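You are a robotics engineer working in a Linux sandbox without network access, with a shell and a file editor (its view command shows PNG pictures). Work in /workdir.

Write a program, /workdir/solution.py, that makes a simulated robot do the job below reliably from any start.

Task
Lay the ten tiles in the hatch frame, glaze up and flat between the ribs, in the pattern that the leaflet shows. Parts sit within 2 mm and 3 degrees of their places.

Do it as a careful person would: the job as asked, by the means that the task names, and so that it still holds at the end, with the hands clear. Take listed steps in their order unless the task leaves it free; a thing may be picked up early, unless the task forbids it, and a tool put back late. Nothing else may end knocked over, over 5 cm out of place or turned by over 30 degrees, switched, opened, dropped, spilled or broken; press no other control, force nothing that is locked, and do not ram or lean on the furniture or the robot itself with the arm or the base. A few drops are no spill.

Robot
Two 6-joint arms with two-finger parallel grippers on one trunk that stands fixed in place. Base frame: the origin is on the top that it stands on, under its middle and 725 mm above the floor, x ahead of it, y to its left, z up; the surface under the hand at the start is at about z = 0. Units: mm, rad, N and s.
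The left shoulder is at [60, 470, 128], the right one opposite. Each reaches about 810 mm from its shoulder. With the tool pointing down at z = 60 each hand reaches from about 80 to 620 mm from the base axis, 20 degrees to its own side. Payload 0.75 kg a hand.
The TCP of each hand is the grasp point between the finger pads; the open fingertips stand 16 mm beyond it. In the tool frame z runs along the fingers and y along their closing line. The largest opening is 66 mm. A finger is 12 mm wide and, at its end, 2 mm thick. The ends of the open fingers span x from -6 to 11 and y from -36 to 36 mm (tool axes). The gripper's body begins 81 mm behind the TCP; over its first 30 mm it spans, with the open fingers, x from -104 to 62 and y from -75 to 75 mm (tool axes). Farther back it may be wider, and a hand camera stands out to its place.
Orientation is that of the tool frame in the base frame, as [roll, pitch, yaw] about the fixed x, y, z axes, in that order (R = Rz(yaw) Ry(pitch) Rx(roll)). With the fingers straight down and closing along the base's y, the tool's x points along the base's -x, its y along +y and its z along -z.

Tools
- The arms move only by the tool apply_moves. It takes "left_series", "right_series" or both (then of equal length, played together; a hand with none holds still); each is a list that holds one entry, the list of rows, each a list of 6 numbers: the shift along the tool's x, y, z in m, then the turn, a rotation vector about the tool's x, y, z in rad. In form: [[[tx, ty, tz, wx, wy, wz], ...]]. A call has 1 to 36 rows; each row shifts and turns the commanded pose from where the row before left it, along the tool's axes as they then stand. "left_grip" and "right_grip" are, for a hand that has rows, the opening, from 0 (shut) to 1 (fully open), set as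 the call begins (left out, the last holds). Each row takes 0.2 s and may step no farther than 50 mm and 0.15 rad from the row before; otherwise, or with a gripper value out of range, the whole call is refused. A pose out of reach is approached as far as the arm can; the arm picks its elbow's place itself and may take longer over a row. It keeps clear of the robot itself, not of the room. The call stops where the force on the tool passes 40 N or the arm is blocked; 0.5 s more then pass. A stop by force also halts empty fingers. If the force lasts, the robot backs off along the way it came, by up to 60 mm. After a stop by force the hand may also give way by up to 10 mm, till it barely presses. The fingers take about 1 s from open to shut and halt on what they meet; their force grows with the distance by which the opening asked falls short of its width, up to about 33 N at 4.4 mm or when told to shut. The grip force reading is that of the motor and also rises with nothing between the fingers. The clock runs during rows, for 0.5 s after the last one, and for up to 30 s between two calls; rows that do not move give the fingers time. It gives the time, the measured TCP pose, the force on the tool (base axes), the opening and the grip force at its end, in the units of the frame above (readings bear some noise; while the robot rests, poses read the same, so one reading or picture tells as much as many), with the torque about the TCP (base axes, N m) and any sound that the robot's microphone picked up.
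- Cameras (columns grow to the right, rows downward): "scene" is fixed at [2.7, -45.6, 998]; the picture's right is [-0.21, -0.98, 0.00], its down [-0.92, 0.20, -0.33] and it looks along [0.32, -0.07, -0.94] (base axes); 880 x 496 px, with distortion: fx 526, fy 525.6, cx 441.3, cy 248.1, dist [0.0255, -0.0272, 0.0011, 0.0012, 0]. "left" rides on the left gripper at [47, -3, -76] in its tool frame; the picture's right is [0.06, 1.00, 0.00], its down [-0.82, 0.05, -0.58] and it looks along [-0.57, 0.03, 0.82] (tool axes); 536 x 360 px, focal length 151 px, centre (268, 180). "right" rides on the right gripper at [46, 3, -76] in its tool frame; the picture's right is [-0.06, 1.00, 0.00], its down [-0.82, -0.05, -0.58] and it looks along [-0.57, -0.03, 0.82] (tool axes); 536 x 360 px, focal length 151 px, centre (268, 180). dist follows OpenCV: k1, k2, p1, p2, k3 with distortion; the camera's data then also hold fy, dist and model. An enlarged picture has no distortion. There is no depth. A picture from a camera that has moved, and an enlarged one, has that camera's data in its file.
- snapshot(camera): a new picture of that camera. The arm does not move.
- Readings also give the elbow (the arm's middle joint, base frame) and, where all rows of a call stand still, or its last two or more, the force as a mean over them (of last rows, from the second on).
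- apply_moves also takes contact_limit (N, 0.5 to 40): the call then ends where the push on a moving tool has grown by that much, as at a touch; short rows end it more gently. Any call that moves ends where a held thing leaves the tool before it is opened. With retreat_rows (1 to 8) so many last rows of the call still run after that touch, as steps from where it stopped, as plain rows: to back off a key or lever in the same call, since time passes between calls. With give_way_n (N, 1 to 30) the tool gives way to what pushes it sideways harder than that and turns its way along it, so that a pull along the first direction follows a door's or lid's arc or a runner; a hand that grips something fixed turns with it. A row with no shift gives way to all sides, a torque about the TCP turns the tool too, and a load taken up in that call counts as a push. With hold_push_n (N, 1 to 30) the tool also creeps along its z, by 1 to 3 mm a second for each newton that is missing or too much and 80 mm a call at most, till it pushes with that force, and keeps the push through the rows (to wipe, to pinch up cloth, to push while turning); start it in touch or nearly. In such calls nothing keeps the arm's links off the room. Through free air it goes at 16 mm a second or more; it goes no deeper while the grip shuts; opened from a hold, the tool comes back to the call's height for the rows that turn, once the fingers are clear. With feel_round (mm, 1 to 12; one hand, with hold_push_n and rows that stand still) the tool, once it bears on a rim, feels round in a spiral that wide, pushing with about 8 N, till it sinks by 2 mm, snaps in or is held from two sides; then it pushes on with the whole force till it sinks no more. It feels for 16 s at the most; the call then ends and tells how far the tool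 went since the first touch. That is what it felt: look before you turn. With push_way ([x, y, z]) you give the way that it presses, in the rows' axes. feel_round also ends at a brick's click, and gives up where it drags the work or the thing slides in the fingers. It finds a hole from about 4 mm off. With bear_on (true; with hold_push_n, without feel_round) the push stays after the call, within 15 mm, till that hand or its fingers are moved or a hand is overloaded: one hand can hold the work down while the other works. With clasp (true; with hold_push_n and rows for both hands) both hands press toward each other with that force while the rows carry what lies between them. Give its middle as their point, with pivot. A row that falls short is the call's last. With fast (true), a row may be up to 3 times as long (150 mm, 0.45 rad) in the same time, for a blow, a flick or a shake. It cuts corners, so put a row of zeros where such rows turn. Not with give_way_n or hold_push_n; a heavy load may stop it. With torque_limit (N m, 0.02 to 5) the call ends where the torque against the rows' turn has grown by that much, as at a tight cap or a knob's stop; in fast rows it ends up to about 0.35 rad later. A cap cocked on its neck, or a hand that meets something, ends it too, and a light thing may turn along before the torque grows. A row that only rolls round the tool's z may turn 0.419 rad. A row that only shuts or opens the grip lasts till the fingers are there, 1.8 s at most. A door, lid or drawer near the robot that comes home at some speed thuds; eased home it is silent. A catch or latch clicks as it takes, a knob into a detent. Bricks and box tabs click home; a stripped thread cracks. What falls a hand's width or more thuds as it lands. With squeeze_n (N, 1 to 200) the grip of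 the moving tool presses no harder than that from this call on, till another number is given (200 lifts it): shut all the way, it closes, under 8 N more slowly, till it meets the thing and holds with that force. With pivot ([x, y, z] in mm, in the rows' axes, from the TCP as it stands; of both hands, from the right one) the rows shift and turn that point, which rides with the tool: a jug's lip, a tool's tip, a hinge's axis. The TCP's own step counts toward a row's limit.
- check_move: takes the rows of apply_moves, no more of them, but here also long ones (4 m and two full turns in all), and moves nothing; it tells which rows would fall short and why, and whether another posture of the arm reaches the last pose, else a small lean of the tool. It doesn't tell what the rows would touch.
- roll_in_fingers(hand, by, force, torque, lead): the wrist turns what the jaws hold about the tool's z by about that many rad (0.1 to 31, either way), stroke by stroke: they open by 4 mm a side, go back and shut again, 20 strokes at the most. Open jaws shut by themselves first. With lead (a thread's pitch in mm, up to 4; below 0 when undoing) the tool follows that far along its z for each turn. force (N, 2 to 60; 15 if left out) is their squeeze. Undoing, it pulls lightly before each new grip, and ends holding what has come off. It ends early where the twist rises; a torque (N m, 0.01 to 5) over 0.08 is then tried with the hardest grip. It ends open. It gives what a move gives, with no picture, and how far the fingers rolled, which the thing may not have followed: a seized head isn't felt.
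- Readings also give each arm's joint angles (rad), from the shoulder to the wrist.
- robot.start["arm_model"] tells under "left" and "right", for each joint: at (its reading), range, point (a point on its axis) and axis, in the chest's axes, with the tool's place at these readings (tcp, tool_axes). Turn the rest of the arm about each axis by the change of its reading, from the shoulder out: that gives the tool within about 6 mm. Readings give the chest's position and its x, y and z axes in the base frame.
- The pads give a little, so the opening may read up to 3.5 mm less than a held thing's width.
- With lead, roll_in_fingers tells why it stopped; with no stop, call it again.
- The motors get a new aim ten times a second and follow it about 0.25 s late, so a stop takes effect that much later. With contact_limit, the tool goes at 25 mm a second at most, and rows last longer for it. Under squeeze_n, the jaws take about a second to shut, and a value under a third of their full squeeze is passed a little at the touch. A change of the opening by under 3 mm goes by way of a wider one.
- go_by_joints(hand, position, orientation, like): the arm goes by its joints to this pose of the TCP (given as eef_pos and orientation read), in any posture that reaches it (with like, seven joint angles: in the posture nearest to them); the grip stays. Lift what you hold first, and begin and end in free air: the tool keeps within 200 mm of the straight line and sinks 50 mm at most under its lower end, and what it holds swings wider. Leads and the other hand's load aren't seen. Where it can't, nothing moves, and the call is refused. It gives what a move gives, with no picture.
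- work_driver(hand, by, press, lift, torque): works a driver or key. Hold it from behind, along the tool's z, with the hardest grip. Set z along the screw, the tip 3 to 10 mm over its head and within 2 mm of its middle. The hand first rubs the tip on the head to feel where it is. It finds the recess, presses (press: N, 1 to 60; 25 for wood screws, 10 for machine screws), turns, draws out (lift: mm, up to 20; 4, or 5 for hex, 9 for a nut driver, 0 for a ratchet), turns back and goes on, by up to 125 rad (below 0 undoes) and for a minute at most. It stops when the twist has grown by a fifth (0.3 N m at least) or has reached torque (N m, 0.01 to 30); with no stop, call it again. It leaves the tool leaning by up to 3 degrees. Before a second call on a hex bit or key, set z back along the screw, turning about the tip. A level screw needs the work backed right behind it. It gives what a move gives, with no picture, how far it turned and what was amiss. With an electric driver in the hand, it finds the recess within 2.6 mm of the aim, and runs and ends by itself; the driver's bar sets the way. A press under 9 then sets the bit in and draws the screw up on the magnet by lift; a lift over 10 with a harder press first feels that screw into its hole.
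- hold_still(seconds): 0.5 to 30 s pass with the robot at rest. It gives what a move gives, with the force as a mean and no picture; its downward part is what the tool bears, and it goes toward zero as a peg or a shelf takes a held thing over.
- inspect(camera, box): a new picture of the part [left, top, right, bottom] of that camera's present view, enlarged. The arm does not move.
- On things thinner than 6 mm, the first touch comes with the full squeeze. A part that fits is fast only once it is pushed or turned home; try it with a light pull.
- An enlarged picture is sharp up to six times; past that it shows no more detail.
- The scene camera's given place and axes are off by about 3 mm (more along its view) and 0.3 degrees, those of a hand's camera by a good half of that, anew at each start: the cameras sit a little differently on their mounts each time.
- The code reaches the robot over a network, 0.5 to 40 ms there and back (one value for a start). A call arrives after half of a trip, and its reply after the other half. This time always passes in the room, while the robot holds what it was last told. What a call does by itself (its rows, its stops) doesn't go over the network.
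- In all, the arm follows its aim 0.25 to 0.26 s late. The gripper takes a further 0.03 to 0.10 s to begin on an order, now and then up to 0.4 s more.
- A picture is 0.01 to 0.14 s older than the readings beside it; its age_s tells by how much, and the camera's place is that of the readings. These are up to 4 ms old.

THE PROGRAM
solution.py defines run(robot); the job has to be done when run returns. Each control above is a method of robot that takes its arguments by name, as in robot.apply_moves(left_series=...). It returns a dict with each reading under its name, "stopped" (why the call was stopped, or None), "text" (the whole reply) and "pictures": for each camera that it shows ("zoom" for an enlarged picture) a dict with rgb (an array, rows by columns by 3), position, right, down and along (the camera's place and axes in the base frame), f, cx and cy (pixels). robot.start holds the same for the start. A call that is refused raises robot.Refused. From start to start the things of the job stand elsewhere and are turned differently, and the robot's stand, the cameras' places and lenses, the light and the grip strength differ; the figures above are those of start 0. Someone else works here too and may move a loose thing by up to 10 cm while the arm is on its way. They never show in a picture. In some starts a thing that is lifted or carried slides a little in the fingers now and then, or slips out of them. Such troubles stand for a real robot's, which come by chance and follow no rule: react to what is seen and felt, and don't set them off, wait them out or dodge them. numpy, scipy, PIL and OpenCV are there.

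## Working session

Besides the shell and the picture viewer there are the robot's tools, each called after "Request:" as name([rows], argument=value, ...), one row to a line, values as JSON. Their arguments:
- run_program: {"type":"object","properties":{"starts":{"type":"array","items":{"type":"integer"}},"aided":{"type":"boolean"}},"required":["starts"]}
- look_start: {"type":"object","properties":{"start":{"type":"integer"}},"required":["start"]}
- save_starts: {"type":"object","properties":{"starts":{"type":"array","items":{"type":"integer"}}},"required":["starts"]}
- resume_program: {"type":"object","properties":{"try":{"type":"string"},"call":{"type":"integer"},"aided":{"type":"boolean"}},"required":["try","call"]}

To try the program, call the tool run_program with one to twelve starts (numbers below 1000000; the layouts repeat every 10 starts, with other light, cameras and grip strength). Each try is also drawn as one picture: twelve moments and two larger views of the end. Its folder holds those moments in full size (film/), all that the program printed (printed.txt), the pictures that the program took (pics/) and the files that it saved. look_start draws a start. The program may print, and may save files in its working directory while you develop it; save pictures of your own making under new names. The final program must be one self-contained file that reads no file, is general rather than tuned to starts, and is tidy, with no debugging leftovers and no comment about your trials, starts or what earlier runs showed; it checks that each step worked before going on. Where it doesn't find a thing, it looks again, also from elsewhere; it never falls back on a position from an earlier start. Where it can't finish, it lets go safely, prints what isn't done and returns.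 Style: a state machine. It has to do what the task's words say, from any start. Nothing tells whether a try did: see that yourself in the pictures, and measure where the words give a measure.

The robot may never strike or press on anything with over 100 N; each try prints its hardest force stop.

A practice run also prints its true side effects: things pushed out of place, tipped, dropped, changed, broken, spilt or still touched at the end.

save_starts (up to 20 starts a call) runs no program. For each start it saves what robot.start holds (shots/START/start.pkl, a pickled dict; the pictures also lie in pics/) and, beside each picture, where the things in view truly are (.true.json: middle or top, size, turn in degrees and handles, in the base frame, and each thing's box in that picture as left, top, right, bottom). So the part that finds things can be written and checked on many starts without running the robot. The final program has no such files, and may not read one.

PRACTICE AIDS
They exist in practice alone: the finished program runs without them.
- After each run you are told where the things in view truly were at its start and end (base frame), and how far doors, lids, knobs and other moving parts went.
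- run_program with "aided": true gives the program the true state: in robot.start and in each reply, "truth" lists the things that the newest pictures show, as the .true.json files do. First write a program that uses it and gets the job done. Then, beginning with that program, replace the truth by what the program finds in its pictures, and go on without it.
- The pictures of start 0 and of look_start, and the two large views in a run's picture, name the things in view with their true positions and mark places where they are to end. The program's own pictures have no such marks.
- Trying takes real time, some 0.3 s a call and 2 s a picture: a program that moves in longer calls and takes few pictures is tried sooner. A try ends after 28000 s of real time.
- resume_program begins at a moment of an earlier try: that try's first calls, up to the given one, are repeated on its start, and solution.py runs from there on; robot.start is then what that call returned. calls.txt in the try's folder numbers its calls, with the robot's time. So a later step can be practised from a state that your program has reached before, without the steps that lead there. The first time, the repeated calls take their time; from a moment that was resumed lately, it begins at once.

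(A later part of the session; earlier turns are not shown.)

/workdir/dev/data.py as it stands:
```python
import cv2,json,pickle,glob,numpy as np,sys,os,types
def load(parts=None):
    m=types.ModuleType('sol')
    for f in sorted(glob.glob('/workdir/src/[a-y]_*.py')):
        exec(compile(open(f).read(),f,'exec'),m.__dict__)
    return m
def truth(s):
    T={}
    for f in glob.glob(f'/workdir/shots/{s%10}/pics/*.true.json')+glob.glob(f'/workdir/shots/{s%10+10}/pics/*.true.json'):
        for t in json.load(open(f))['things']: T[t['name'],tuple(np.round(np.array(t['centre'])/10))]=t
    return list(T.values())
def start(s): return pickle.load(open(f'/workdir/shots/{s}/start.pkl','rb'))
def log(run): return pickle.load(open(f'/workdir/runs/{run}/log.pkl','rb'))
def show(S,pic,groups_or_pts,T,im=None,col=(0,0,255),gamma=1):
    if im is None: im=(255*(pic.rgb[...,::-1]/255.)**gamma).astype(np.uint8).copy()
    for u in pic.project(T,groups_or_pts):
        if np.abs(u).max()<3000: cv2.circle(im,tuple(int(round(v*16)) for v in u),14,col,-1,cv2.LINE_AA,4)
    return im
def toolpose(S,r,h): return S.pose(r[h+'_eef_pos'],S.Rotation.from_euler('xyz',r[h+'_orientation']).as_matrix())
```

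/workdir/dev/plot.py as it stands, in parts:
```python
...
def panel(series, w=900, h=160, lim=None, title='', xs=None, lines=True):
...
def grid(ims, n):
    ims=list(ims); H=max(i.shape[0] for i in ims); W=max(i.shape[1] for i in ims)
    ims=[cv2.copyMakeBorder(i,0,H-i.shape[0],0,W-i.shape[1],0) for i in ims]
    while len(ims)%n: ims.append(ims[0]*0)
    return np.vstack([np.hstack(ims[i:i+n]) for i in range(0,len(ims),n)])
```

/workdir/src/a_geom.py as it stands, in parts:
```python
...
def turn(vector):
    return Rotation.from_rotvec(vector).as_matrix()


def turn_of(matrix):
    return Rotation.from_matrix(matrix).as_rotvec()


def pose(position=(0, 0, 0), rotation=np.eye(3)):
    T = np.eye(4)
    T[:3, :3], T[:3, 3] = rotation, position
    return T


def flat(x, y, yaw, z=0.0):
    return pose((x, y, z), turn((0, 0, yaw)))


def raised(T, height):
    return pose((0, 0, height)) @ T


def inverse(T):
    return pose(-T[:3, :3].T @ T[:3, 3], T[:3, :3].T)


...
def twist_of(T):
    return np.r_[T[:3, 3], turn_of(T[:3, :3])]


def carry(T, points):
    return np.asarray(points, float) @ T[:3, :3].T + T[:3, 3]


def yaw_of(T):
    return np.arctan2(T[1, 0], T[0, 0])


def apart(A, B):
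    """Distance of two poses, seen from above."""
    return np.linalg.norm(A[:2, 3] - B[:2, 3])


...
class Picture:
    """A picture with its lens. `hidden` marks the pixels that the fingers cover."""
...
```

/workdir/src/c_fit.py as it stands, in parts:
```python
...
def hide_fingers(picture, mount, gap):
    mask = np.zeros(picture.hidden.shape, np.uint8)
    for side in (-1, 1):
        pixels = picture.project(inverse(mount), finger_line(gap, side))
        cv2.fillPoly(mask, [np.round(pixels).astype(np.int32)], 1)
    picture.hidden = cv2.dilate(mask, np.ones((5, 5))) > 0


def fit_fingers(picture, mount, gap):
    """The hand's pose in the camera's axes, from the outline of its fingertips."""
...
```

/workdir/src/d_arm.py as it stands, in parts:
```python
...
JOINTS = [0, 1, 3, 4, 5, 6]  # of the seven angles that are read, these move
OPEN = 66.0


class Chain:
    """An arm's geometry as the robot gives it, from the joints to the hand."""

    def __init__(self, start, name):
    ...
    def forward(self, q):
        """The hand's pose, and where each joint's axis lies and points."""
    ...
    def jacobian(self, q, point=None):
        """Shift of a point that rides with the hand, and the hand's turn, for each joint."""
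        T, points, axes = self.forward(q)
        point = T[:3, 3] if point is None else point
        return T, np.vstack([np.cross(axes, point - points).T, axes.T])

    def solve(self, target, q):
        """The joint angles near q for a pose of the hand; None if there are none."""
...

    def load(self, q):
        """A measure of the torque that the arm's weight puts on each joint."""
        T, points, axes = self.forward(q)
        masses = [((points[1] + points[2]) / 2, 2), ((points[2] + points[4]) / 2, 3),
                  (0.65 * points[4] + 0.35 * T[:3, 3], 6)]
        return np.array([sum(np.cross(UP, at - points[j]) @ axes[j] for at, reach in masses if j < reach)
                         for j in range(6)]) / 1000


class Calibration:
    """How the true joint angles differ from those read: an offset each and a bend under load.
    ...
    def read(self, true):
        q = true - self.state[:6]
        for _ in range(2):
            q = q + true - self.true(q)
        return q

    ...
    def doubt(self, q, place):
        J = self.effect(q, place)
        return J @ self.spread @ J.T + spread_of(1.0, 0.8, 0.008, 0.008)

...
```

```bash
cd /workdir && python3 - <<'EOF'
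s=open('src/d_arm.py').read()
s=s.replace('''    def load(self, q):''','''    def posture(self, target, q):
        """Joint angles for any pose of the hand that points about downward, or None."""
        def bearing(T):
            return np.arctan2(*(T[:2, 3] - self.points[0, :2])[::-1])

        if np.linalg.norm(carry(target, WRIST) - self.points[1]) > REACH:
            return None
        now, q = self.forward(q)[0], q.copy()
        swing = wrapped(bearing(target) - bearing(now))
        q[0] += np.sign(self.axes[0, 2]) * swing
        q[5] += np.sign(self.axes[5, 2]) * (yaw_of(target) - yaw_of(now) - swing)
        q = self.solve(target, q)
        return None if q is None else wrapped(q)

    def load(self, q):''')
s=s.replace('''OPEN = 66.0
''','''OPEN = 66.0
WRIST = (0, 0, 216)  # in the hand's axes
REACH = 601.0  # of the wrist from the shoulder, with the elbow still a little bent
CLOSE_VIEW = [103, 0, 433, 222]  # the part of a hand's picture that shows the work
TIP_VIEW = [198, 110, 338, 204]
''')
s+='''

class Halted(Exception):
    """The robot ended a move early."""


class Arm:
    """Moves one hand to poses in the base frame, and takes its pictures.

    The joints stick: each trails its command by a band of friction. A move therefore aims that
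    far past its end and then relaxes to the middle of the band, where the joint stays put."""

    BAND = np.radians([0.17, 1.1, 0.58, 0.14, 0.14, 0.14])

    def __init__(self, robot, name):
        self.robot, self.name = robot, name
        self.chain = Chain(robot.start, name)
        self.calibration = Calibration(self.chain)
        self.shoulder = pose(self.chain.points[1])
        self.note(robot.start)
        self.command = self.chain.forward(self.q)[0]
        self.trim = np.zeros(6)
        self.mount = inverse(self.command) @ Picture(robot.start["pictures"][name]).place

    def note(self, reply):
        tool = pose(reply[self.name + "_eef_pos"],
                    Rotation.from_euler("xyz", reply[self.name + "_orientation"]).as_matrix())
        rough = np.array(reply[self.name + "_joint angles"])[JOINTS]
        exact = self.chain.solve(tool @ HAND, rough)
        self.q = rough if exact is None else exact
        self.gap = reply[self.name + "_finger_gap"]

    def hand(self):
        return self.calibration.hand(self.q)

    def camera(self):
        return self.hand() @ self.mount

    def look(self, box=CLOSE_VIEW):
        if box is None:
            picture = Picture(self.robot.snapshot(camera=self.name)["pictures"][self.name])
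        else:
            picture = Picture(self.robot.inspect(camera=self.name, box=box)["pictures"]["zoom"])
        hide_fingers(picture, self.mount, self.gap)
        return picture

    def find_fingers(self):
        """Measures where the camera truly sits, from the open fingertips in its picture."""
        picture = self.look(TIP_VIEW)
        picture.hidden[:] = False
        fit = fit_fingers(picture, self.mount, OPEN)
        if fit.agree < max(24, 0.88 * fit.seen):
            return False
        self.mount = inverse(fit.pose)
        return True

    def joints(self, target, margin=0.03):
        """The readings at which the hand is at `target`, or None if it can't get there."""
        true = self.chain.posture(target, self.calibration.true(self.q))
        if true is None:
            return None
        q = self.calibration.read(true)
        inside = (q > self.chain.limits[:, 0] + margin) & (q < self.chain.limits[:, 1] - margin)
        return q if inside.all() else None

    def rest(self, q):
        """The command under which the joints stay at q."""
        return q + self.trim - np.radians([0, 1.05, -0.7, 0, 0, 0]) * self.chain.load(q)

    def play(self, poses, opening=None):
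        """Commands the hand, as the readings know it, through some poses."""
        rows = []
        for target in poses:
            step = twist_of(inverse(self.command @ inverse(HAND)) @ target @ inverse(HAND))
            count = int(max(np.linalg.norm(step[:3]) / 49, np.linalg.norm(step[3:]) / 0.148)) + 1
            for k in range(count):
                shift = turn(-step[3:] * k / count) @ step[:3] / count
                rows.append([*map(float, shift / 1000), *map(float, step[3:] / count)])
            self.command = target
        grip = {} if opening is None else {self.name + "_grip": float(np.clip(opening / OPEN, 0, 1))}
        for part in np.array_split(np.array(rows), (len(rows) + 35) // 36):
            reply = self.robot.apply_moves(**{self.name + "_series": [part.tolist()]}, **grip)
            self.note(reply)
            if reply["stopped"]:
                self.trim = np.zeros(6)
                self.command = self.chain.forward(self.rest(self.q))[0]
                raise Halted(reply["stopped"])

    def grip(self, opening):
        self.play([self.command] * (2 + int(abs(opening - self.gap) / 12)), opening)

    def drive(self, q, speed=170.0, opening=None):
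        """One move to the readings q, in a straight line that keeps off the arm's own base."""
        change = q - self.q
        lead = self.BAND * np.clip(change / np.radians(0.02), -1, 1)
        ends = [self.chain.forward(k)[0] for k in (self.q, q)]
        length = np.linalg.norm(ends[1][:3, 3] - ends[0][:3, 3])
        count = int(max(length / speed, np.abs(change).max() / 0.55) * 1.25 / 0.2) + 1
        least = min(250, *(apart(end, self.shoulder) for end in ends))
        poses = []
        for share in np.sin(np.arange(1, count + 1) / count * np.pi / 2) ** 1.5:
            between = self.q + share * change
            position = ends[0][:3, 3] + share * (ends[1][:3, 3] - ends[0][:3, 3])
            outward = position[:2] - self.shoulder[:2, 3]
            position[:2] += outward * max(0, least / np.linalg.norm(outward) - 1)
            aim = self.chain.forward(self.rest(between) + lead)[0]
            aim[:3, 3] += position - self.chain.forward(between)[0][:3, 3]
            poses.append(aim)
        self.play(poses + [poses[-1], self.chain.forward(self.rest(q))[0]], opening)
        miss = np.clip(q - self.q, -self.BAND, self.BAND)
        self.trim = np.clip(self.trim + 0.6 * miss, -0.03, 0.03)

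    def go(self, target, speed=170.0, opening=None):
        q = self.joints(target)
        if q is None:
            raise Halted("out of reach")
        self.drive(q, speed, opening)

    def error(self, target):
        hand = self.hand()
        return np.r_[target[:3, 3] - hand[:3, 3], turn_of(target[:3, :3] @ hand[:3, :3].T)]

    def settle(self, target, shift, height, tilt=0.015, yaw=0.005, tries=8):
        """Corrects till the hand is within the given bounds of `target`. The wrist has the least
        friction, so it does all that it can; the big joints move only where they must."""
        bounds = np.array([shift, shift, height, tilt, tilt, yaw])
        for _ in range(tries):
            error = self.error(target) / bounds
            if np.abs(error).max() < 1:
                return True
            J = self.chain.jacobian(self.calibration.true(self.q))[1] / bounds[:, None]
            weights = np.array([5, 5, 2, 1, 1, 5])
            for big in ([], [0], [1], [2], [0, 1], [0, 2], [1, 2], [0, 1, 2]):
                moving, change = big + [3, 4, 5], np.zeros(6)
                change[moving] = np.linalg.lstsq(weights[:, None] * J[:, moving], weights * error, None)[0]
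                if np.abs(error - J @ change).max() < 0.8:
                    break
            self.drive(self.q + np.clip(change, -0.1, 0.1), 40)
        return np.abs(self.error(target) / bounds).max() < 1

    def rise(self, height, opening=None):
        """Lifts the fingertips to a height, drawing in where the arm is too short for that."""
        hand = self.hand()
        if hand[2, 3] < height - 5:
            self.go(self.within_reach(raised(hand, height - hand[2, 3])), 120, opening)

    def within_reach(self, target):
        target = target.copy()
        wrist = carry(target, WRIST) - self.shoulder[:3, 3]
        allowed = np.sqrt((REACH - 3) ** 2 - wrist[2] ** 2)
        target[:2, 3] -= wrist[:2] * max(0, 1 - allowed / np.linalg.norm(wrist[:2]))
        return target

    def travel(self, target, opening=None):
        """Goes to `target` over everything that lies on the table."""
        unsure = 2.5 * np.sqrt(self.calibration.doubt(self.q, flat(*target[:2, 3], 0))[2, 2])
        clear = TRAVEL + unsure
        if apart(self.hand(), target) > 25:
            self.rise(clear)
        self.go(self.within_reach(raised(target, max(0, clear - target[2, 3]))), opening=opening)


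TRAVEL = 45.0  # height of the fingertips on the way
'''
open('src/d_arm.py','w').write(s)
s=open('src/a_geom.py').read()
s=s.replace('''def apart(A, B):''','''def wrapped(angle):
    return (angle + np.pi) % (2 * np.pi) - np.pi


def level(T, z=0.0):
    return flat(*T[:2, 3], yaw_of(T), z)


def apart(A, B):''')
open('src/a_geom.py','w').write(s)
EOF
cat > dev/exp_ctl.py <<'EOF'

import pickle
np.set_printoptions(precision=2, suppress=True, linewidth=200)
LOG=[]
_drive=Arm.drive
def drive(self,q,*a,**k):
    q0=self.q.copy(); tr=self.trim.copy(); _drive(self,q,*a,**k); LOG.append((TAG[0],q0,q,self.q.copy(),tr,self.chain.forward(q)[0],self.chain.forward(self.q)[0]))
Arm.drive=drive; TAG=['']
def run(robot):
    rng=np.random.default_rng(int(robot.start['left_eef_pos'][0]*10))
    try:
        L=Arm(robot,'left'); a=Arm(robot,'right'); print(L.find_fingers(),a.find_fingers())
        L.travel(flat(300,520,np.pi,220))
        r=robot.check_move(right_series=[[[0,0,0.01,0,0,0]]]); print({k:v for k,v in r.items() if k!='pictures'})
        r=robot.check_move(right_series=[[[-0.6,0,0.01,0,0,0]]]); print({k:v for k,v in r.items() if k!='pictures'})
        for k in range(14):
            rad=[160,300,400,500,560,590,450][k%7]; az=rng.uniform(.7,1.1) if rad>350 else rng.uniform(0,.8)
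            T=flat(60+rad*np.cos(az),-470+rad*np.sin(az),az+np.pi+rng.uniform(-1,1)*(1 if rad<200 else 2.8),50)
            try:
                TAG[0]='travel'; a.go(a.within_reach(raised(T,35))); e0=a.error(raised(T,35))
                TAG[0]='down'; a.go(T,60); e1=a.error(T)
                TAG[0]='settle'; n=len(LOG); ok=a.settle(T,.3,.7); n1=len(LOG)-n; e2=a.error(T)
                T=raised(T,-9); TAG[0]='down2'; a.go(T,30); e3=a.error(T)
                TAG[0]='settle'; n=len(LOG); ok2=a.settle(T,.3,.7); n2=len(LOG)-n; e4=a.error(T)
                a.note(robot.hold_still(seconds=3)); e5=a.error(T)
                print(rad,'travel',e0[:3],'down',e1[:3],ok,n1,'down2',e3[:3],ok2,n2,e4[:3],'creep',(e5-e4)[:3],'trim',np.degrees(a.trim))
                TAG[0]='up'; a.rise(85)
            except Halted as e: print(rad,'HALT',e)
    finally: pickle.dump(LOG,open('log.pkl','wb'))
EOF
cat src/[a-d]_*.py dev/exp_ctl.py > solution.py && python3 -c "import solution"; df -h /workdir | tail -1
```

```text
/dev/vda        252G  1.9G   80G   3% /
```

Request:
run_program(starts=[4,12,23])

```text
start 4: the program ran to its end; ended at 346 s after 223 calls; force stops 0; side effects: none; picture: runs/008_start4/film.png
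truly, at the start (base frame, mm): hatch frame middle [358.0, 73.0, 7.0], turned -124.0 degrees; long tile middle [152.0, -33.0, 5.0], turned -11.0 degrees; long tile middle [478.0, 437.0, 5.0], turned -95.0 degrees; long tile middle [430.0, -255.0, 5.0], turned -85.0 degrees; long tile middle [211.0, 272.0, 5.0], turned -2.0 degrees; square tile middle [278.0, -145.0, 5.0], turned -57.0 degrees; square tile middle [257.0, 432.0, 5.0], turned -95.0 degrees; narrow tile middle [483.0, 329.0, 5.0], turned -96.0 degrees; narrow tile middle [487.0, -107.0, 5.0], turned -31.0 degrees; narrow tile middle [341.0, 505.0, 5.0], turned 8.0 degrees; narrow tile middle [184.0, -248.0, 5.0], turned -22.0 degrees; leaflet middle [680.0, 74.0, 133.0], turned -92.0 degrees
truly, at the end (base frame, mm): hatch frame middle [358.0, 73.0, 7.0], turned -124.0 degrees; long tile middle [152.0, -33.0, 5.0], turned -11.0 degrees; long tile middle [478.0, 437.0, 5.0], turned -95.0 degrees; long tile middle [430.0, -255.0, 5.0], turned -85.0 degrees; long tile middle [211.0, 272.0, 5.0], turned -2.0 degrees; square tile middle [278.0, -145.0, 5.0], turned -57.0 degrees; square tile middle [257.0, 432.0, 5.0], turned -95.0 degrees; narrow tile middle [483.0, 329.0, 5.0], turned -96.0 degrees; narrow tile middle [487.0, -107.0, 5.0], turned -31.0 degrees; narrow tile middle [341.0, 505.0, 5.0], turned 8.0 degrees; narrow tile middle [184.0, -248.0, 5.0], turned -22.0 degrees; leaflet middle [680.0, 74.0, 133.0], turned -92.0 degrees
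l short: row 1 (row 1: the arm is stretched; short by 562.0 mm and 0.0 rad; no clear posture reaches the last pose from here)', 'right hand would fall short': 'row 1 (row 1: the arm is stretched; short by 562.0 mm and 0.0 rad; no clear posture reaches the last pose from here)'}
160 travel [ 3.16 -0.44  1.68] down [ 3.53 -1.89  2.95] False 8 down2 [ 2.7  -0.86  1.67] False 8 [0.75 0.03 1.29] creep [-0.31 -0.03 -0.3 ] trim [ 0.52  0.2  -0.7  -1.27  0.42  1.13]
300 travel [-0.32 -0.57  2.4 ] down [ 0.28 -0.58  1.3 ] True 2 down2 [ 2.21 -0.43  2.59] True 5 [0.1  0.26 0.21] creep [-0.2 -0.  -0.2] trim [ 0.35  0.39 -0.57 -1.37  0.23  1.22]
400 travel [-0.76  0.26 -2.18] down [-0.06  2.42  0.13] False 8 down2 [1.08 1.5  1.  ] True 4 [ 0.19  0.1  -0.4 ] creep [-0.52 -0.33 -0.6 ] trim [ 0.07  0.89 -0.7  -0.45  0.22  0.25]
500 travel [-0.44  1.17 -1.69] down [0.57 1.17 1.39] True 3 down2 [ 0.74  0.07 -1.  ] False 8 [-0.21  0.45  0.31] creep [ 0.   -0.13 -0.2 ] trim [-0.01  0.76 -0.56 -0.11 -0.   -0.01]
560 travel [ 0.46 -0.3  -4.61] down [-0.23  1.51  0.  ] False 8 down2 [0.51 0.63 1.41] True 5 [0.29 0.17 0.01] creep [ 0.01 -0.23 -0.4 ] trim [ 0.03  0.81 -0.37 -0.02 -0.15 -0.17]
590 HALT out of reach
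450 travel [1.61 0.79 0.91] down [ 1.18 -0.12 -1.18] False 8 down2 [ 1.36 -0.75  0.71] False 8 [ 1.81 -0.02  0.11] creep [-0.73 -0.31 -0.5 ] trim [ 0.06  0.85 -0.52 -0.49  0.08  0.22]
160 travel [1.5  0.83 1.51] down [ 2.32 -0.17  2.27] False 8 down2 [ 1.43 -0.19  0.98] False 8 [0.44 0.27 1.68] creep [-0.13 -0.09 -0.3 ] trim [ 0.14  0.67 -0.69 -1.02  0.16  0.59]
300 travel [-0.37 -1.08  1.9 ] down [1.83 0.18 1.4 ] True 4 down2 [1.45 0.69 2.09] False 8 [-0.49 -0.18 -0.21] creep [-0.11 -0.11 -0.3 ] trim [ 0.23  0.8  -0.82 -1.07  0.43  0.56]
400 travel [ 0.12  0.44 -0.78] down [-0.97  0.8   0.93] False 8 down2 [-0.31  0.53  1.11] True 1 [-0.26 -0.15 -0.01] creep [-0.3 -0.3 -0.3] trim [-0.18  0.81 -0.57 -0.03  0.1  -0.27]
500 travel [-0.03  2.08 -1.01] down [1.1  0.14 1.59] False 8 down2 [ 0.74  0.7  -1.3 ] True 3 [ 0.1   0.17 -0.4 ] creep [-0.3 -0.2 -0.4] trim [-0.    1.03 -0.68 -0.42 -0.13  0.05]
560 travel [-0.29 -0.75 -2.89] down [-0.52  1.73 -0.81] True 8 down2 [-0.43  0.43 -4.19] False 8 [-0.16 -0.94 -0.  ] creep [-0.  -0.  -0.1] trim [-0.09  1.01 -0.33 -0.   -0.1  -0.25]
590 HALT out of reach
450 travel [2.88 0.5  3.4 ] down [ 0.39 -0.01 -0.6 ] True 8 down2 [0.29 0.36 1.1 ] False 8 [-0.08 -0.3  -0.4 ] creep [-0.   0.1 -0.2] trim [-0.25  0.85 -0.48  0.12  0.08 -0.17]

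start 12: the program ran to its end; ended at 338 s after 205 calls; force stops 0; side effects: none; picture: runs/008_start12/film.png
truly, at the start (base frame, mm): hatch frame middle [315.0, -111.0, 7.0], turned -101.0 degrees; long tile middle [261.0, -310.0, 5.0], turned 7.0 degrees; long tile middle [447.0, 170.0, 5.0], turned -105.0 degrees; long tile middle [419.0, -491.0, 5.0], turned -76.0 degrees; long tile middle [188.0, 75.0, 5.0], turned -4.0 degrees; square tile middle [316.0, -411.0, 5.0], turned -59.0 degrees; square tile middle [334.0, 177.0, 5.0], turned -126.0 degrees; narrow tile middle [274.0, 81.0, 5.0], turned -87.0 degrees; narrow tile middle [430.0, -349.0, 5.0], turned 20.0 degrees; narrow tile middle [198.0, 226.0, 5.0], turned 16.0 degrees; narrow tile middle [307.0, -578.0, 5.0], turned -16.0 degrees; leaflet middle [658.0, -221.0, 133.0], turned -95.0 degrees
truly, at the end (base frame, mm): hatch frame middle [315.0, -111.0, 7.0], turned -101.0 degrees; long tile middle [261.0, -310.0, 5.0], turned 7.0 degrees; long tile middle [447.0, 170.0, 5.0], turned -105.0 degrees; long tile middle [419.0, -491.0, 5.0], turned -76.0 degrees; long tile middle [188.0, 75.0, 5.0], turned -4.0 degrees; square tile middle [316.0, -411.0, 5.0], turned -59.0 degrees; square tile middle [334.0, 177.0, 5.0], turned -126.0 degrees; narrow tile middle [274.0, 81.0, 5.0], turned -87.0 degrees; narrow tile middle [430.0, -349.0, 5.0], turned 20.0 degrees; narrow tile middle [198.0, 226.0, 5.0], turned 16.0 degrees; narrow tile middle [307.0, -578.0, 5.0], turned -16.0 degrees; leaflet middle [658.0, -221.0, 133.0], turned -95.0 degrees
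(row 1: joint 5 at its end (1 is at the shoulder); short by 402.0 mm and 0.0 rad; no clear posture reaches the last pose from here)', 'right hand would fall short': 'row 1 (row 1: joint 5 at its end (1 is at the shoulder); short by 402.0 mm and 0.0 rad; no clear posture reaches the last pose from here)'}
160 travel [2.97 0.62 1.79] down [ 3.86 -0.18  2.67] False 8 down2 [ 1.53 -0.12  1.29] True 2 [-0.04 -0.03  0.32] creep [-0.2  0.  -0.2] trim [ 0.17  0.24 -0.48 -0.51  0.24  0.4 ]
300 travel [-1.5  -0.27  2.4 ] down [0.95 2.74 3.41] True 6 down2 [1.16 1.26 1.41] False 8 [ 0.31 -0.26 -0.41] creep [-0.43  0.11 -0.3 ] trim [-0.18  0.28 -0.31 -0.22  0.17  0.15]
400 travel [-0.42  0.23  1.62] down [0.51 1.04 1.12] False 8 down2 [0.77 0.54 1.49] True 5 [ 0.02 -0.21 -0.31] creep [-0.1  0.1 -0.3] trim [-0.16  0.17 -0.29  0.18  0.11 -0.27]
500 travel [ 0.32  0.75 -2.39] down [-0.68  1.72  1.  ] True 2 down2 [ 2.01  1.63 -0.1 ] True 1 [ 0.26  0.23 -0.29] creep [-0.12 -0.13 -0.2 ] trim [-0.14  0.28 -0.26  0.27 -0.23 -0.15]
560 travel [-0.07 -0.86 -5.52] down [0.97 2.14 1.72] True 2 down2 [-1.67 -1.41 -5.72] False 8 [-1.09 -0.61 -2.31] creep [-0.12 -0.64 -0.9 ] trim [-0.04 -0.17  0.12  0.31 -0.33  0.15]
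590 HALT out of reach
450 travel [1.91 5.34 2.21] down [3.34 2.58 3.42] True 1 down2 [1.32 2.06 1.2 ] True 8 [ 0.03  0.02 -0.52] creep [-0.2 -0.2 -0.5] trim [-0.12  0.19 -0.14  0.48 -0.22 -0.16]
160 travel [ 0.5  -0.05  0.63] down [3.18 0.   3.49] True 7 down2 [1.48 0.73 1.98] True 8 [-0.11 -0.08 -0.5 ] creep [-0.1 -0.1  0. ] trim [ 0.15  0.19 -0.24 -0.24  0.17  0.42]
300 travel [1.08 0.11 0.51] down [2.9  1.1  0.61] False 8 down2 [0.47 0.98 0.01] True 4 [-0.05  0.06 -0.41] creep [-0.42 -0.38 -0.3 ] trim [ 0.2   0.55 -0.23 -0.25 -0.13  0.41]
400 travel [-0.08 -0.32  0.78] down [0.13 1.93 1.58] True 4 down2 [-0.09  0.87  1.49] True 7 [-0.   -0.18  0.2 ] creep [-0.31 -0.34 -0.4 ] trim [-0.17  0.23 -0.11  0.28 -0.31 -0.09]
500 travel [-0.63 -1.58 -2.39] down [1.36 1.92 0.7 ] True 5 down2 [0.97 0.52 0.5 ] False 8 [ 0.18  0.73 -0.7 ] creep [-0.1 -0.5 -0.5] trim [-0.1   0.32  0.12  0.2  -0.22  0.21]
560 travel [ 0.47 -1.17 -3.2 ] down [-1.15 -0.59 -0.4 ] False 8 down2 [-0.38  0.11 -1.91] True 8 [ 0.11 -0.25 -0.39] creep [-0.1 -0.1 -0.2] trim [-0.09  0.23 -0.15  0.18 -0.2  -0.  ]
590 HALT out of reach
450 travel [3.3  1.78 0.3 ] down [ 0.21 -0.13 -2.61] True 2 down2 [0.5  0.97 1.8 ] False 8 [ 1.07 -1.02 -0.29] creep [-0.   0.2 -0.2] trim [-0.14  0.03 -0.15  0.18  0.23  0.13]

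start 23: the program ran to its end; ended at 364 s after 233 calls; force stops 0; side effects: none; picture: runs/008_start23/film.png
truly, at the start (base frame, mm): hatch frame middle [289.0, -176.0, 7.0], turned -110.0 degrees; long tile middle [193.0, -386.0, 5.0], turned 12.0 degrees; long tile middle [473.0, 170.0, 5.0], turned -91.0 degrees; long tile middle [409.0, -482.0, 5.0], turned -116.0 degrees; long tile middle [175.0, 59.0, 5.0], turned 7.0 degrees; square tile middle [297.0, -396.0, 5.0], turned -54.0 degrees; square tile middle [383.0, 164.0, 5.0], turned -82.0 degrees; narrow tile middle [351.0, 34.0, 5.0], turned -53.0 degrees; narrow tile middle [472.0, -252.0, 5.0], turned -10.0 degrees; narrow tile middle [388.0, 274.0, 5.0], turned -24.0 degrees; narrow tile middle [373.0, -588.0, 5.0], turned 11.0 degrees; leaflet middle [660.0, -281.0, 133.0], turned -83.0 degrees
truly, at the end (base frame, mm): hatch frame middle [289.0, -176.0, 7.0], turned -110.0 degrees; long tile middle [193.0, -386.0, 5.0], turned 12.0 degrees; long tile middle [473.0, 170.0, 5.0], turned -91.0 degrees; long tile middle [409.0, -482.0, 5.0], turned -116.0 degrees; long tile middle [175.0, 59.0, 5.0], turned 7.0 degrees; square tile middle [297.0, -396.0, 5.0], turned -54.0 degrees; square tile middle [383.0, 164.0, 5.0], turned -82.0 degrees; narrow tile middle [351.0, 34.0, 5.0], turned -53.0 degrees; narrow tile middle [472.0, -252.0, 5.0], turned -10.0 degrees; narrow tile middle [388.0, 274.0, 5.0], turned -24.0 degrees; narrow tile middle [373.0, -588.0, 5.0], turned 11.0 degrees; leaflet middle [660.0, -281.0, 133.0], turned -83.0 degrees
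w 1: joint 5 at its end (1 is at the shoulder); short by 403.0 mm and 0.0 rad; no clear posture reaches the last pose from here)', 'right hand would fall short': 'row 1 (row 1: joint 5 at its end (1 is at the shoulder); short by 403.0 mm and 0.0 rad; no clear posture reaches the last pose from here)'}
160 travel [ 1.72 -0.39 -0.29] down [4.44 2.6  3.36] False 8 down2 [0.69 0.   0.58] False 8 [0.06 0.57 1.97] creep [-0.  0. -0.] trim [-0.07 -0.1  -0.31 -0.29  0.26  0.06]
300 travel [0.32 0.93 3.17] down [ 2.07  2.15 -0.22] False 8 down2 [1.97 0.46 2.68] True 8 [-0.25  0.04  0.6 ] creep [-0.21 -0.01 -0.3 ] trim [-0.    0.31 -0.28  0.   -0.07  0.03]
400 travel [-1.09 -0.88  3.58] down [0.34 1.68 0.37] False 8 down2 [0.02 2.44 2.88] True 7 [-0.16 -0.18 -0.08] creep [ 0.1  0.  -0.3] trim [-0.04 -0.04 -0.36  0.42  0.21 -0.28]
500 travel [ 1.29 -0.16 -2.9 ] down [0.5  1.7  0.09] False 8 down2 [0.48 0.03 0.79] False 8 [-0.96  0.66 -0.99] creep [0.3 0.2 0.2] trim [-0.02  0.19 -0.23  0.1  -0.09 -0.07]
560 travel [-0.78 -1.92 -3.49] down [0.47 1.06 3.  ] False 8 down2 [ 0.86  1.33 -1.6 ] True 7 [ 0.03 -0.28 -0.6 ] creep [-0.3 -0.1 -0.5] trim [-0.06  0.18  0.14  0.17 -0.36 -0.16]
590 HALT out of reach
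450 travel [2.87 4.54 3.01] down [1.85 3.1  4.81] False 8 down2 [0.53 2.26 1.3 ] True 3 [-0.23 -0.03 -0.31] creep [-0.1  -0.75 -0.81] trim [-0.1   0.36 -0.65  0.5  -0.11 -0.36]
160 travel [ 0.18 -2.44 -0.68] down [0.27 0.02 2.07] False 8 down2 [ 1.66  0.03 -0.12] True 4 [ 0.29 -0.03  0.68] creep [-0.33 -0.2  -0.3 ] trim [-0.22  0.09 -0.35  0.12 -0.19 -0.35]
300 travel [-0.44  0.43  0.1 ] down [0.66 1.39 1.88] False 8 down2 [3.14 2.86 0.58] False 8 [0.19 0.09 0.82] creep [-0.02 -0.22 -0.2 ] trim [-0.06  0.44 -0.56  0.15  0.04 -0.08]
400 travel [ 0.02 -1.43  2.39] down [-0.18  2.28  0.79] True 2 down2 [-0.56  0.8   1.  ] False 8 [ 0.17 -0.33 -0.11] creep [-0.19 -0.33 -0.4 ] trim [-0.04  0.26 -0.48  0.57 -0.08 -0.32]
500 travel [-0.36 -0.86 -0.1 ] down [0.26 0.51 1.2 ] True 8 down2 [2.01 0.97 0.4 ] False 8 [-0.39 -0.4  -0.71] creep [-0.23 -0.42 -0.8 ] trim [-0.06  0.36 -0.4   0.33 -0.15 -0.19]
560 travel [-0.18 -1.12 -0.6 ] down [0.22 2.47 3.31] True 1 down2 [-0.1   0.08 -5.2 ] False 8 [ 0.11  0.43 -0.58] creep [-0.   -0.22 -0.5 ] trim [-0.03 -0.14  0.4   0.46 -0.63 -0.04]
590 HALT out of reach
450 travel [0.16 0.56 2.2 ] down [-0.46 -0.57 -0.4 ] True 8 down2 [-0.18  2.39 -0.41] True 3 [-0.08  0.27  0.3 ] creep [-0.41 -0.23 -0.5 ] trim [ 0.04  0.33 -0.53  0.55  0.05 -0.19]
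```

```bash
cd /workdir && cat > dev/t.py <<'EOF'
from data import *; from plot import *
np.set_printoptions(precision=2, suppress=True, linewidth=220)
L=log('008_start12')
for tag,q0,q,q1,tr,T,T1 in L[20:62]:
    print('%-7s'%tag,'want',np.degrees(q-q0),'got',np.degrees(q1-q0),'trim',np.degrees(tr),'err',T[:3,3]-T1[:3,3])
ims=[]
for j in range(6):
    X=[];Y=[]
    for s in(4,12,23):
        A=[(np.degrees(q-q0)[j],np.degrees(q1-q0)[j]) for tag,q0,q,q1,tr,T,T1 in log(f'008_start{s}') if tag=='settle']; A=np.array(A); A=A[np.abs(A[:,0])<.8]; X.append(A[:,0]); Y.append(A[:,1])
    ims.append(panel(Y,xs=X,w=500,h=400,lim=(-.8,.8),lines=False,title=f'j{j+1} {min(map(min,X)):.2f}..{max(map(max,X)):.2f}'))
cv2.imwrite('v/a.png',grid(ims,3))
EOF
python3 dev/t.py; head -c 900 runs/008_start12/printed.txt
```

```text
settle  want [ 0.    0.17  0.   -0.14 -0.06  0.22] got [ 0.11 -0.04  0.07 -0.23 -0.16  0.46] trim [ 0.08  0.28 -0.33 -0.3  -0.02  0.4 ] err [-0.02 -0.36 -0.81]
settle  want [ 0.    0.15  0.   -0.09  0.   -0.04] got [ 0.03  0.23 -0.09 -0.29  0.11  0.37] trim [ 0.02  0.4  -0.37 -0.25  0.04  0.32] err [-0.29  0.34 -0.01]
settle  want [ 0.    0.    0.    0.14  0.02 -0.34] got [ 0.09 -0.   -0.02 -0.    0.02  0.09] trim [-0.    0.36 -0.32 -0.16 -0.02  0.24] err [-0.09 -0.06 -0.11]
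down2   want [-0.11  1.08  0.8   0.18 -1.8  -0.47] got [-0.24  1.24  0.93  0.25 -1.67 -0.38] trim [-0.05  0.36 -0.31 -0.08 -0.03  0.15] err [1.16 1.26 1.41]
settle  want [ 0.   -0.27  0.    0.15 -0.32 -0.35] got [ 0.02 -0.34 -0.16  0.05 -0.45 -0.41] trim [ 0.02  0.26 -0.39 -0.12 -0.11  0.1 ] err [-1.57 -0.7  -1.1 ]
settle  want [0.   0.21 0.   0.08 0.37 0.1 ] got [ 0.06  0.39 -0.03  0.15  0.37  0.32] trim [ 0.02  0.31 -0.29 -0.06 -0.03  0.14] err [ 0.32 -0.41  0.82]
settle  want [ 0.   -0.15  0.   -0.17  0.05 -0.1 ] got [ 0.08 -0.21  0.07 -0.24 -0.28 -0.13] trim [-0.02  0.2  -0.27 -0.1  -0.03  0.05] err [-0.61 -0.64 -0.  ]
settle  want [ 0.    0.    0.   -0.07  0.23  0.18] got [ 0.05 -0.01  0.01 -0.   -0.    0.05] trim [-0.07  0.23 -0.31 -0.06  0.06  0.07] err [-0.41 -0.84 -0.01]
settle  want [ 0.    0.    0.   -0.16  0.21  0.23] got [ 0.16 -0.03 -0.01 -0.    0.04  0.17] trim [-0.1   0.24 -0.32 -0.1   0.14  0.14] err [ 0.09 -1.54 -0.2 ]
settle  want [ 0.    0.    0.   -0.44  0.2   0.39] got [-0.01 -0.05  0.06 -0.38  0.14  0.67] trim [-0.2   0.26 -0.31 -0.19  0.22  0.18] err [ 0.19 -0.03  0.  ]
settle  want [ 0.    0.    0.   -0.04 -0.04 -0.29] got [ 0.    0.03 -0.05 -0.19  0.06 -0.23] trim [-0.19  0.29 -0.35 -0.22  0.26  0.1 ] err [-0.24  0.4  -0.1 ]
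settle  want [ 0.    0.    0.    0.15 -0.   -0.06] got [-0.02 -0.01 -0.01  0.31  0.06 -0.31] trim [-0.19  0.27 -0.32 -0.14  0.2   0.06] err [ 0.31 -0.26 -0.1 ]
up      want [-0.   -4.47 -4.43  0.04  8.9  -0.07] got [-0.18 -4.85 -4.64 -0.06  9.21 -0.1 ] trim [-0.18  0.28 -0.31 -0.22  0.17  0.15] err [-0.98  0.88 -3.02]
travel  want [ 16.31  17.85 -22.01   0.5    4.52 249.23] got [ 16.44  18.22 -22.21   0.1    4.72 249.41] trim [-0.08  0.51 -0.18 -0.17  0.08  0.17] err [-0.42  0.23  1.62]
down    want [-0.13  2.33  3.59  0.4  -6.3  -0.19] got [-0.01  2.53  3.53  0.06 -5.97  0.11] trim [-0.16  0.29 -0.06 -0.08 -0.    0.08] err [0.51 1.04 1.12]
settle  want [ 0.   -0.16  0.    0.09 -0.24 -0.06] got [-0.04 -0.03  0.11 -0.27 -0.42  0.02] trim [-0.23  0.17 -0.03  0.   -0.08 -0.  ] err [-1.    1.11  1.43]
settle  want [ 0.   -0.2   0.    0.45  0.03 -0.17] got [-0.08 -0.32 -0.03  0.27  0.19 -0.2 ] trim [-0.2   0.09 -0.09  0.08 -0.   -0.05] err [-0.68  0.94 -0.99]
settle  want [ 0.    0.14  0.    0.34 -0.12 -0.11] got [ 0.03  0.17  0.09  0.51 -0.21 -0.09] trim [-0.16  0.16 -0.07  0.17 -0.08 -0.03] err [ 0.72 -0.34  0.6 ]
settle  want [ 0.   -0.09  0.   -0.23 -0.03  0.03] got [-0.01 -0.16 -0.04 -0.33  0.18  0.02] trim [-0.18  0.14 -0.12  0.08 -0.03 -0.05] err [-0.05  0.61 -0.7 ]
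settle  want [ 0.    0.1   0.    0.13 -0.15 -0.02] got [-0.    0.03 -0.03 -0.   -0.01 -0.  ] trim [-0.17  0.18 -0.1   0.15 -0.11 -0.04] err [-0.15  0.51 -0.6 ]
settle  want [ 0.    0.09  0.    0.13 -0.11 -0.02] got [-0.02 -0.01  0.04  0.03 -0.19 -0.03] trim [-0.17  0.23 -0.08  0.22 -0.19 -0.05] err [-0.47  0.17 -0.5 ]
settle  want [ 0.    0.    0.    0.14  0.05 -0.02] got [ 0.02 -0.03  0.04 -0.03  0.15  0.03] trim [-0.16  0.29 -0.1   0.29 -0.15 -0.04] err [0.05 0.71 0.01]
settle  want [ 0.    0.    0.    0.13 -0.15 -0.02] got [ 0.01  0.   -0.03  0.    0.02  0.01] trim [-0.17  0.3  -0.13  0.37 -0.2  -0.08] err [ 0.05  0.61 -0.09]
down2   want [-0.03  0.94  0.67  0.17 -1.6  -0.06] got [-0.2   1.    0.9   0.59 -1.76 -0.08] trim [-0.17  0.3  -0.11  0.45 -0.29 -0.1 ] err [0.77 0.54 1.49]
settle  want [ 0.   -0.21  0.   -0.07 -0.16 -0.33] got [ 0.02 -0.01  0.06  0.05 -0.49 -0.29] trim [-0.07  0.26 -0.25  0.36 -0.2  -0.09] err [ 0.01 -0.76  1.68]
settle  want [ 0.   -0.24  0.   -0.16  0.25  0.01] got [ 0.02 -0.19 -0.1   0.01  0.21  0.01] trim [-0.08  0.14 -0.29  0.3  -0.12 -0.11] err [-0.01 -0.98 -0.13]
settle  want [ 0.    0.    0.   -0.2   0.19  0.02] got [ 0.   -0.02  0.04  0.   -0.01  0.  ] trim [-0.09  0.11 -0.22  0.21 -0.1  -0.11] err [ 0.1  -0.88 -0.02]
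settle  want [ 0.    0.    0.   -0.2   0.15  0.02] got [ 0.11 -0.06  0.04 -0.38  0.04  0.41] trim [-0.09  0.12 -0.24  0.13 -0.01 -0.1 ] err [-0.07 -0.31 -0.21]
settle  want [ 0.    0.    0.   -0.05  0.07 -0.17] got [ 0.   -0.02  0.04  0.   -0.01  0.  ] trim [-0.16  0.15 -0.27  0.21  0.06 -0.18] err [ 0.02 -0.21 -0.  ]
up      want [ 0.   -3.46 -4.09 -0.01  7.55  0.02] got [-0.05 -3.39 -4.4   0.03  7.84 -0.04] trim [-0.16  0.17 -0.29  0.18  0.11 -0.27] err [-0.58 -0.3  -1.01]
travel  want [  9.57  19.32 -30.06  -0.12  11.1  -37.75] got [  9.64  19.12 -30.19  -0.3   11.51 -37.78] trim [-0.13  0.13 -0.11  0.16  0.03 -0.23] err [ 0.32  0.75 -2.39]
down    want [-0.06  1.93  4.03  0.18 -6.04  0.02] got [-0.22  2.15  3.86  0.15 -5.59 -0.02] trim [-0.17  0.25 -0.03  0.25 -0.06 -0.21] err [-0.68  1.72  1.  ]
settle  want [ 0.   -0.11  0.    0.41 -0.25 -0.23] got [ 0.03 -0.01 -0.07  0.42 -0.06 -0.54] trim [-0.07  0.12  0.07  0.26 -0.14 -0.19] err [0.5  0.24 0.49]
settle  want [ 0.    0.    0.   -0.08 -0.12  0.37] got [ 0.01  0.    0.03 -0.17 -0.16  0.46] trim [-0.09  0.06  0.12  0.26 -0.23 -0.11] err [-0.17  0.12  0.2 ]
down2   want [ 0.12  0.34  1.06 -0.23 -1.62  0.12] got [ 0.17  0.    1.63 -0.12 -1.64  0.14] trim [-0.1   0.06  0.1   0.31 -0.2  -0.16] err [ 2.01  1.63 -0.1 ]
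settle  want [ 0.    0.    0.   -0.23 -0.65  0.07] got [ 0.03 -0.04  0.03 -0.27 -0.59  0.05] trim [-0.12  0.26 -0.24  0.24 -0.19 -0.17] err [ 0.26  0.24 -0.19]
up      want [-0.   -2.28 -4.67  0.    6.95 -0.01] got [ 0.1  -1.72 -4.96 -0.01  6.85 -0.02] trim [-0.14  0.28 -0.26  0.27 -0.23 -0.15] err [ 0.03 -1.55  3.41]
travel  want [ -8.88  15.55 -28.37   0.15  13.12  40.74] got [ -8.92  14.98 -28.36   0.37  13.03  40.63] trim [-0.2  -0.05 -0.09  0.27 -0.17 -0.15] err [-0.07 -0.86 -5.52]
down    want [ 0.03  0.86  6.13 -0.22 -6.35  0.1 ] got [ 0.01  0.79  6.59 -0.34 -6.24  0.06] trim [-0.18  0.29 -0.1   0.19 -0.11 -0.09] err [0.97 2.14 1.72]
settle  want [ 0.   -0.18  0.    0.18 -0.53  0.01] got [-0.05 -0.12  0.36  0.16 -0.88 -0.  ] trim [-0.17  0.33 -0.38  0.26 -0.18 -0.07] err [-0.22  0.58  2.41]
settle  want [ 0.   -0.24  0.    0.15  0.01 -0.05] got [-0.   -0.4   0.31  0.16 -0.17 -0.02] trim [-0.14  0.3  -0.59  0.28 -0.09 -0.06] err [0.26 0.29 0.08]
down2   want [ 0.07  0.86  0.11 -0.19 -0.56  0.06] got [-0.01  0.77 -0.82 -0.07 -0.04  0.  ] trim [-0.14  0.4  -0.78  0.27 -0.01 -0.08] err [-1.67 -1.41 -5.72]
True True
{'stopped': None, 'text': 'every row is in reach', 'every row is in reach': ''}
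{'stopped': None, 'text': 'right hand would fall short: row 1 (row 1: joint 5 at its end (1 is at the shoulder); short by 402.0 mm and 0.0 rad; no clear posture reaches the last pose from here)', 'right hand would fall short': 'row 1 (row 1: joint 5 at its end (1 is at the shoulder); short by 402.0 mm and 0.0 rad; no clear posture reaches the last pose from here)'}
160 travel [2.97 0.62 1.79] down [ 3.86 -0.18  2.67] False 8 down2 [ 1.53 -0.12  1.29] True 2 [-0.04 -0.03  0.32] creep [-0.2  0.  -0.2] trim [ 0.17  0.24 -0.48 -0.51  0.24  0.4 ]
300 travel [-1.5  -0.27  2.4 ] down [0.95 2.74 3.41] True 6 down2 [1.16 1.26 1.41] False 8 [ 0.31 -0.26 -0.41] creep [-0.43  0.11 -0.3 ] trim [-0.18  0.28 -0.31 -0.22  0.17  0.15]
400 travel [-0.42  0.23  1.62] down [0.51 1.04 1.12] False 8 down2 [0.77 0.54 1.49
```

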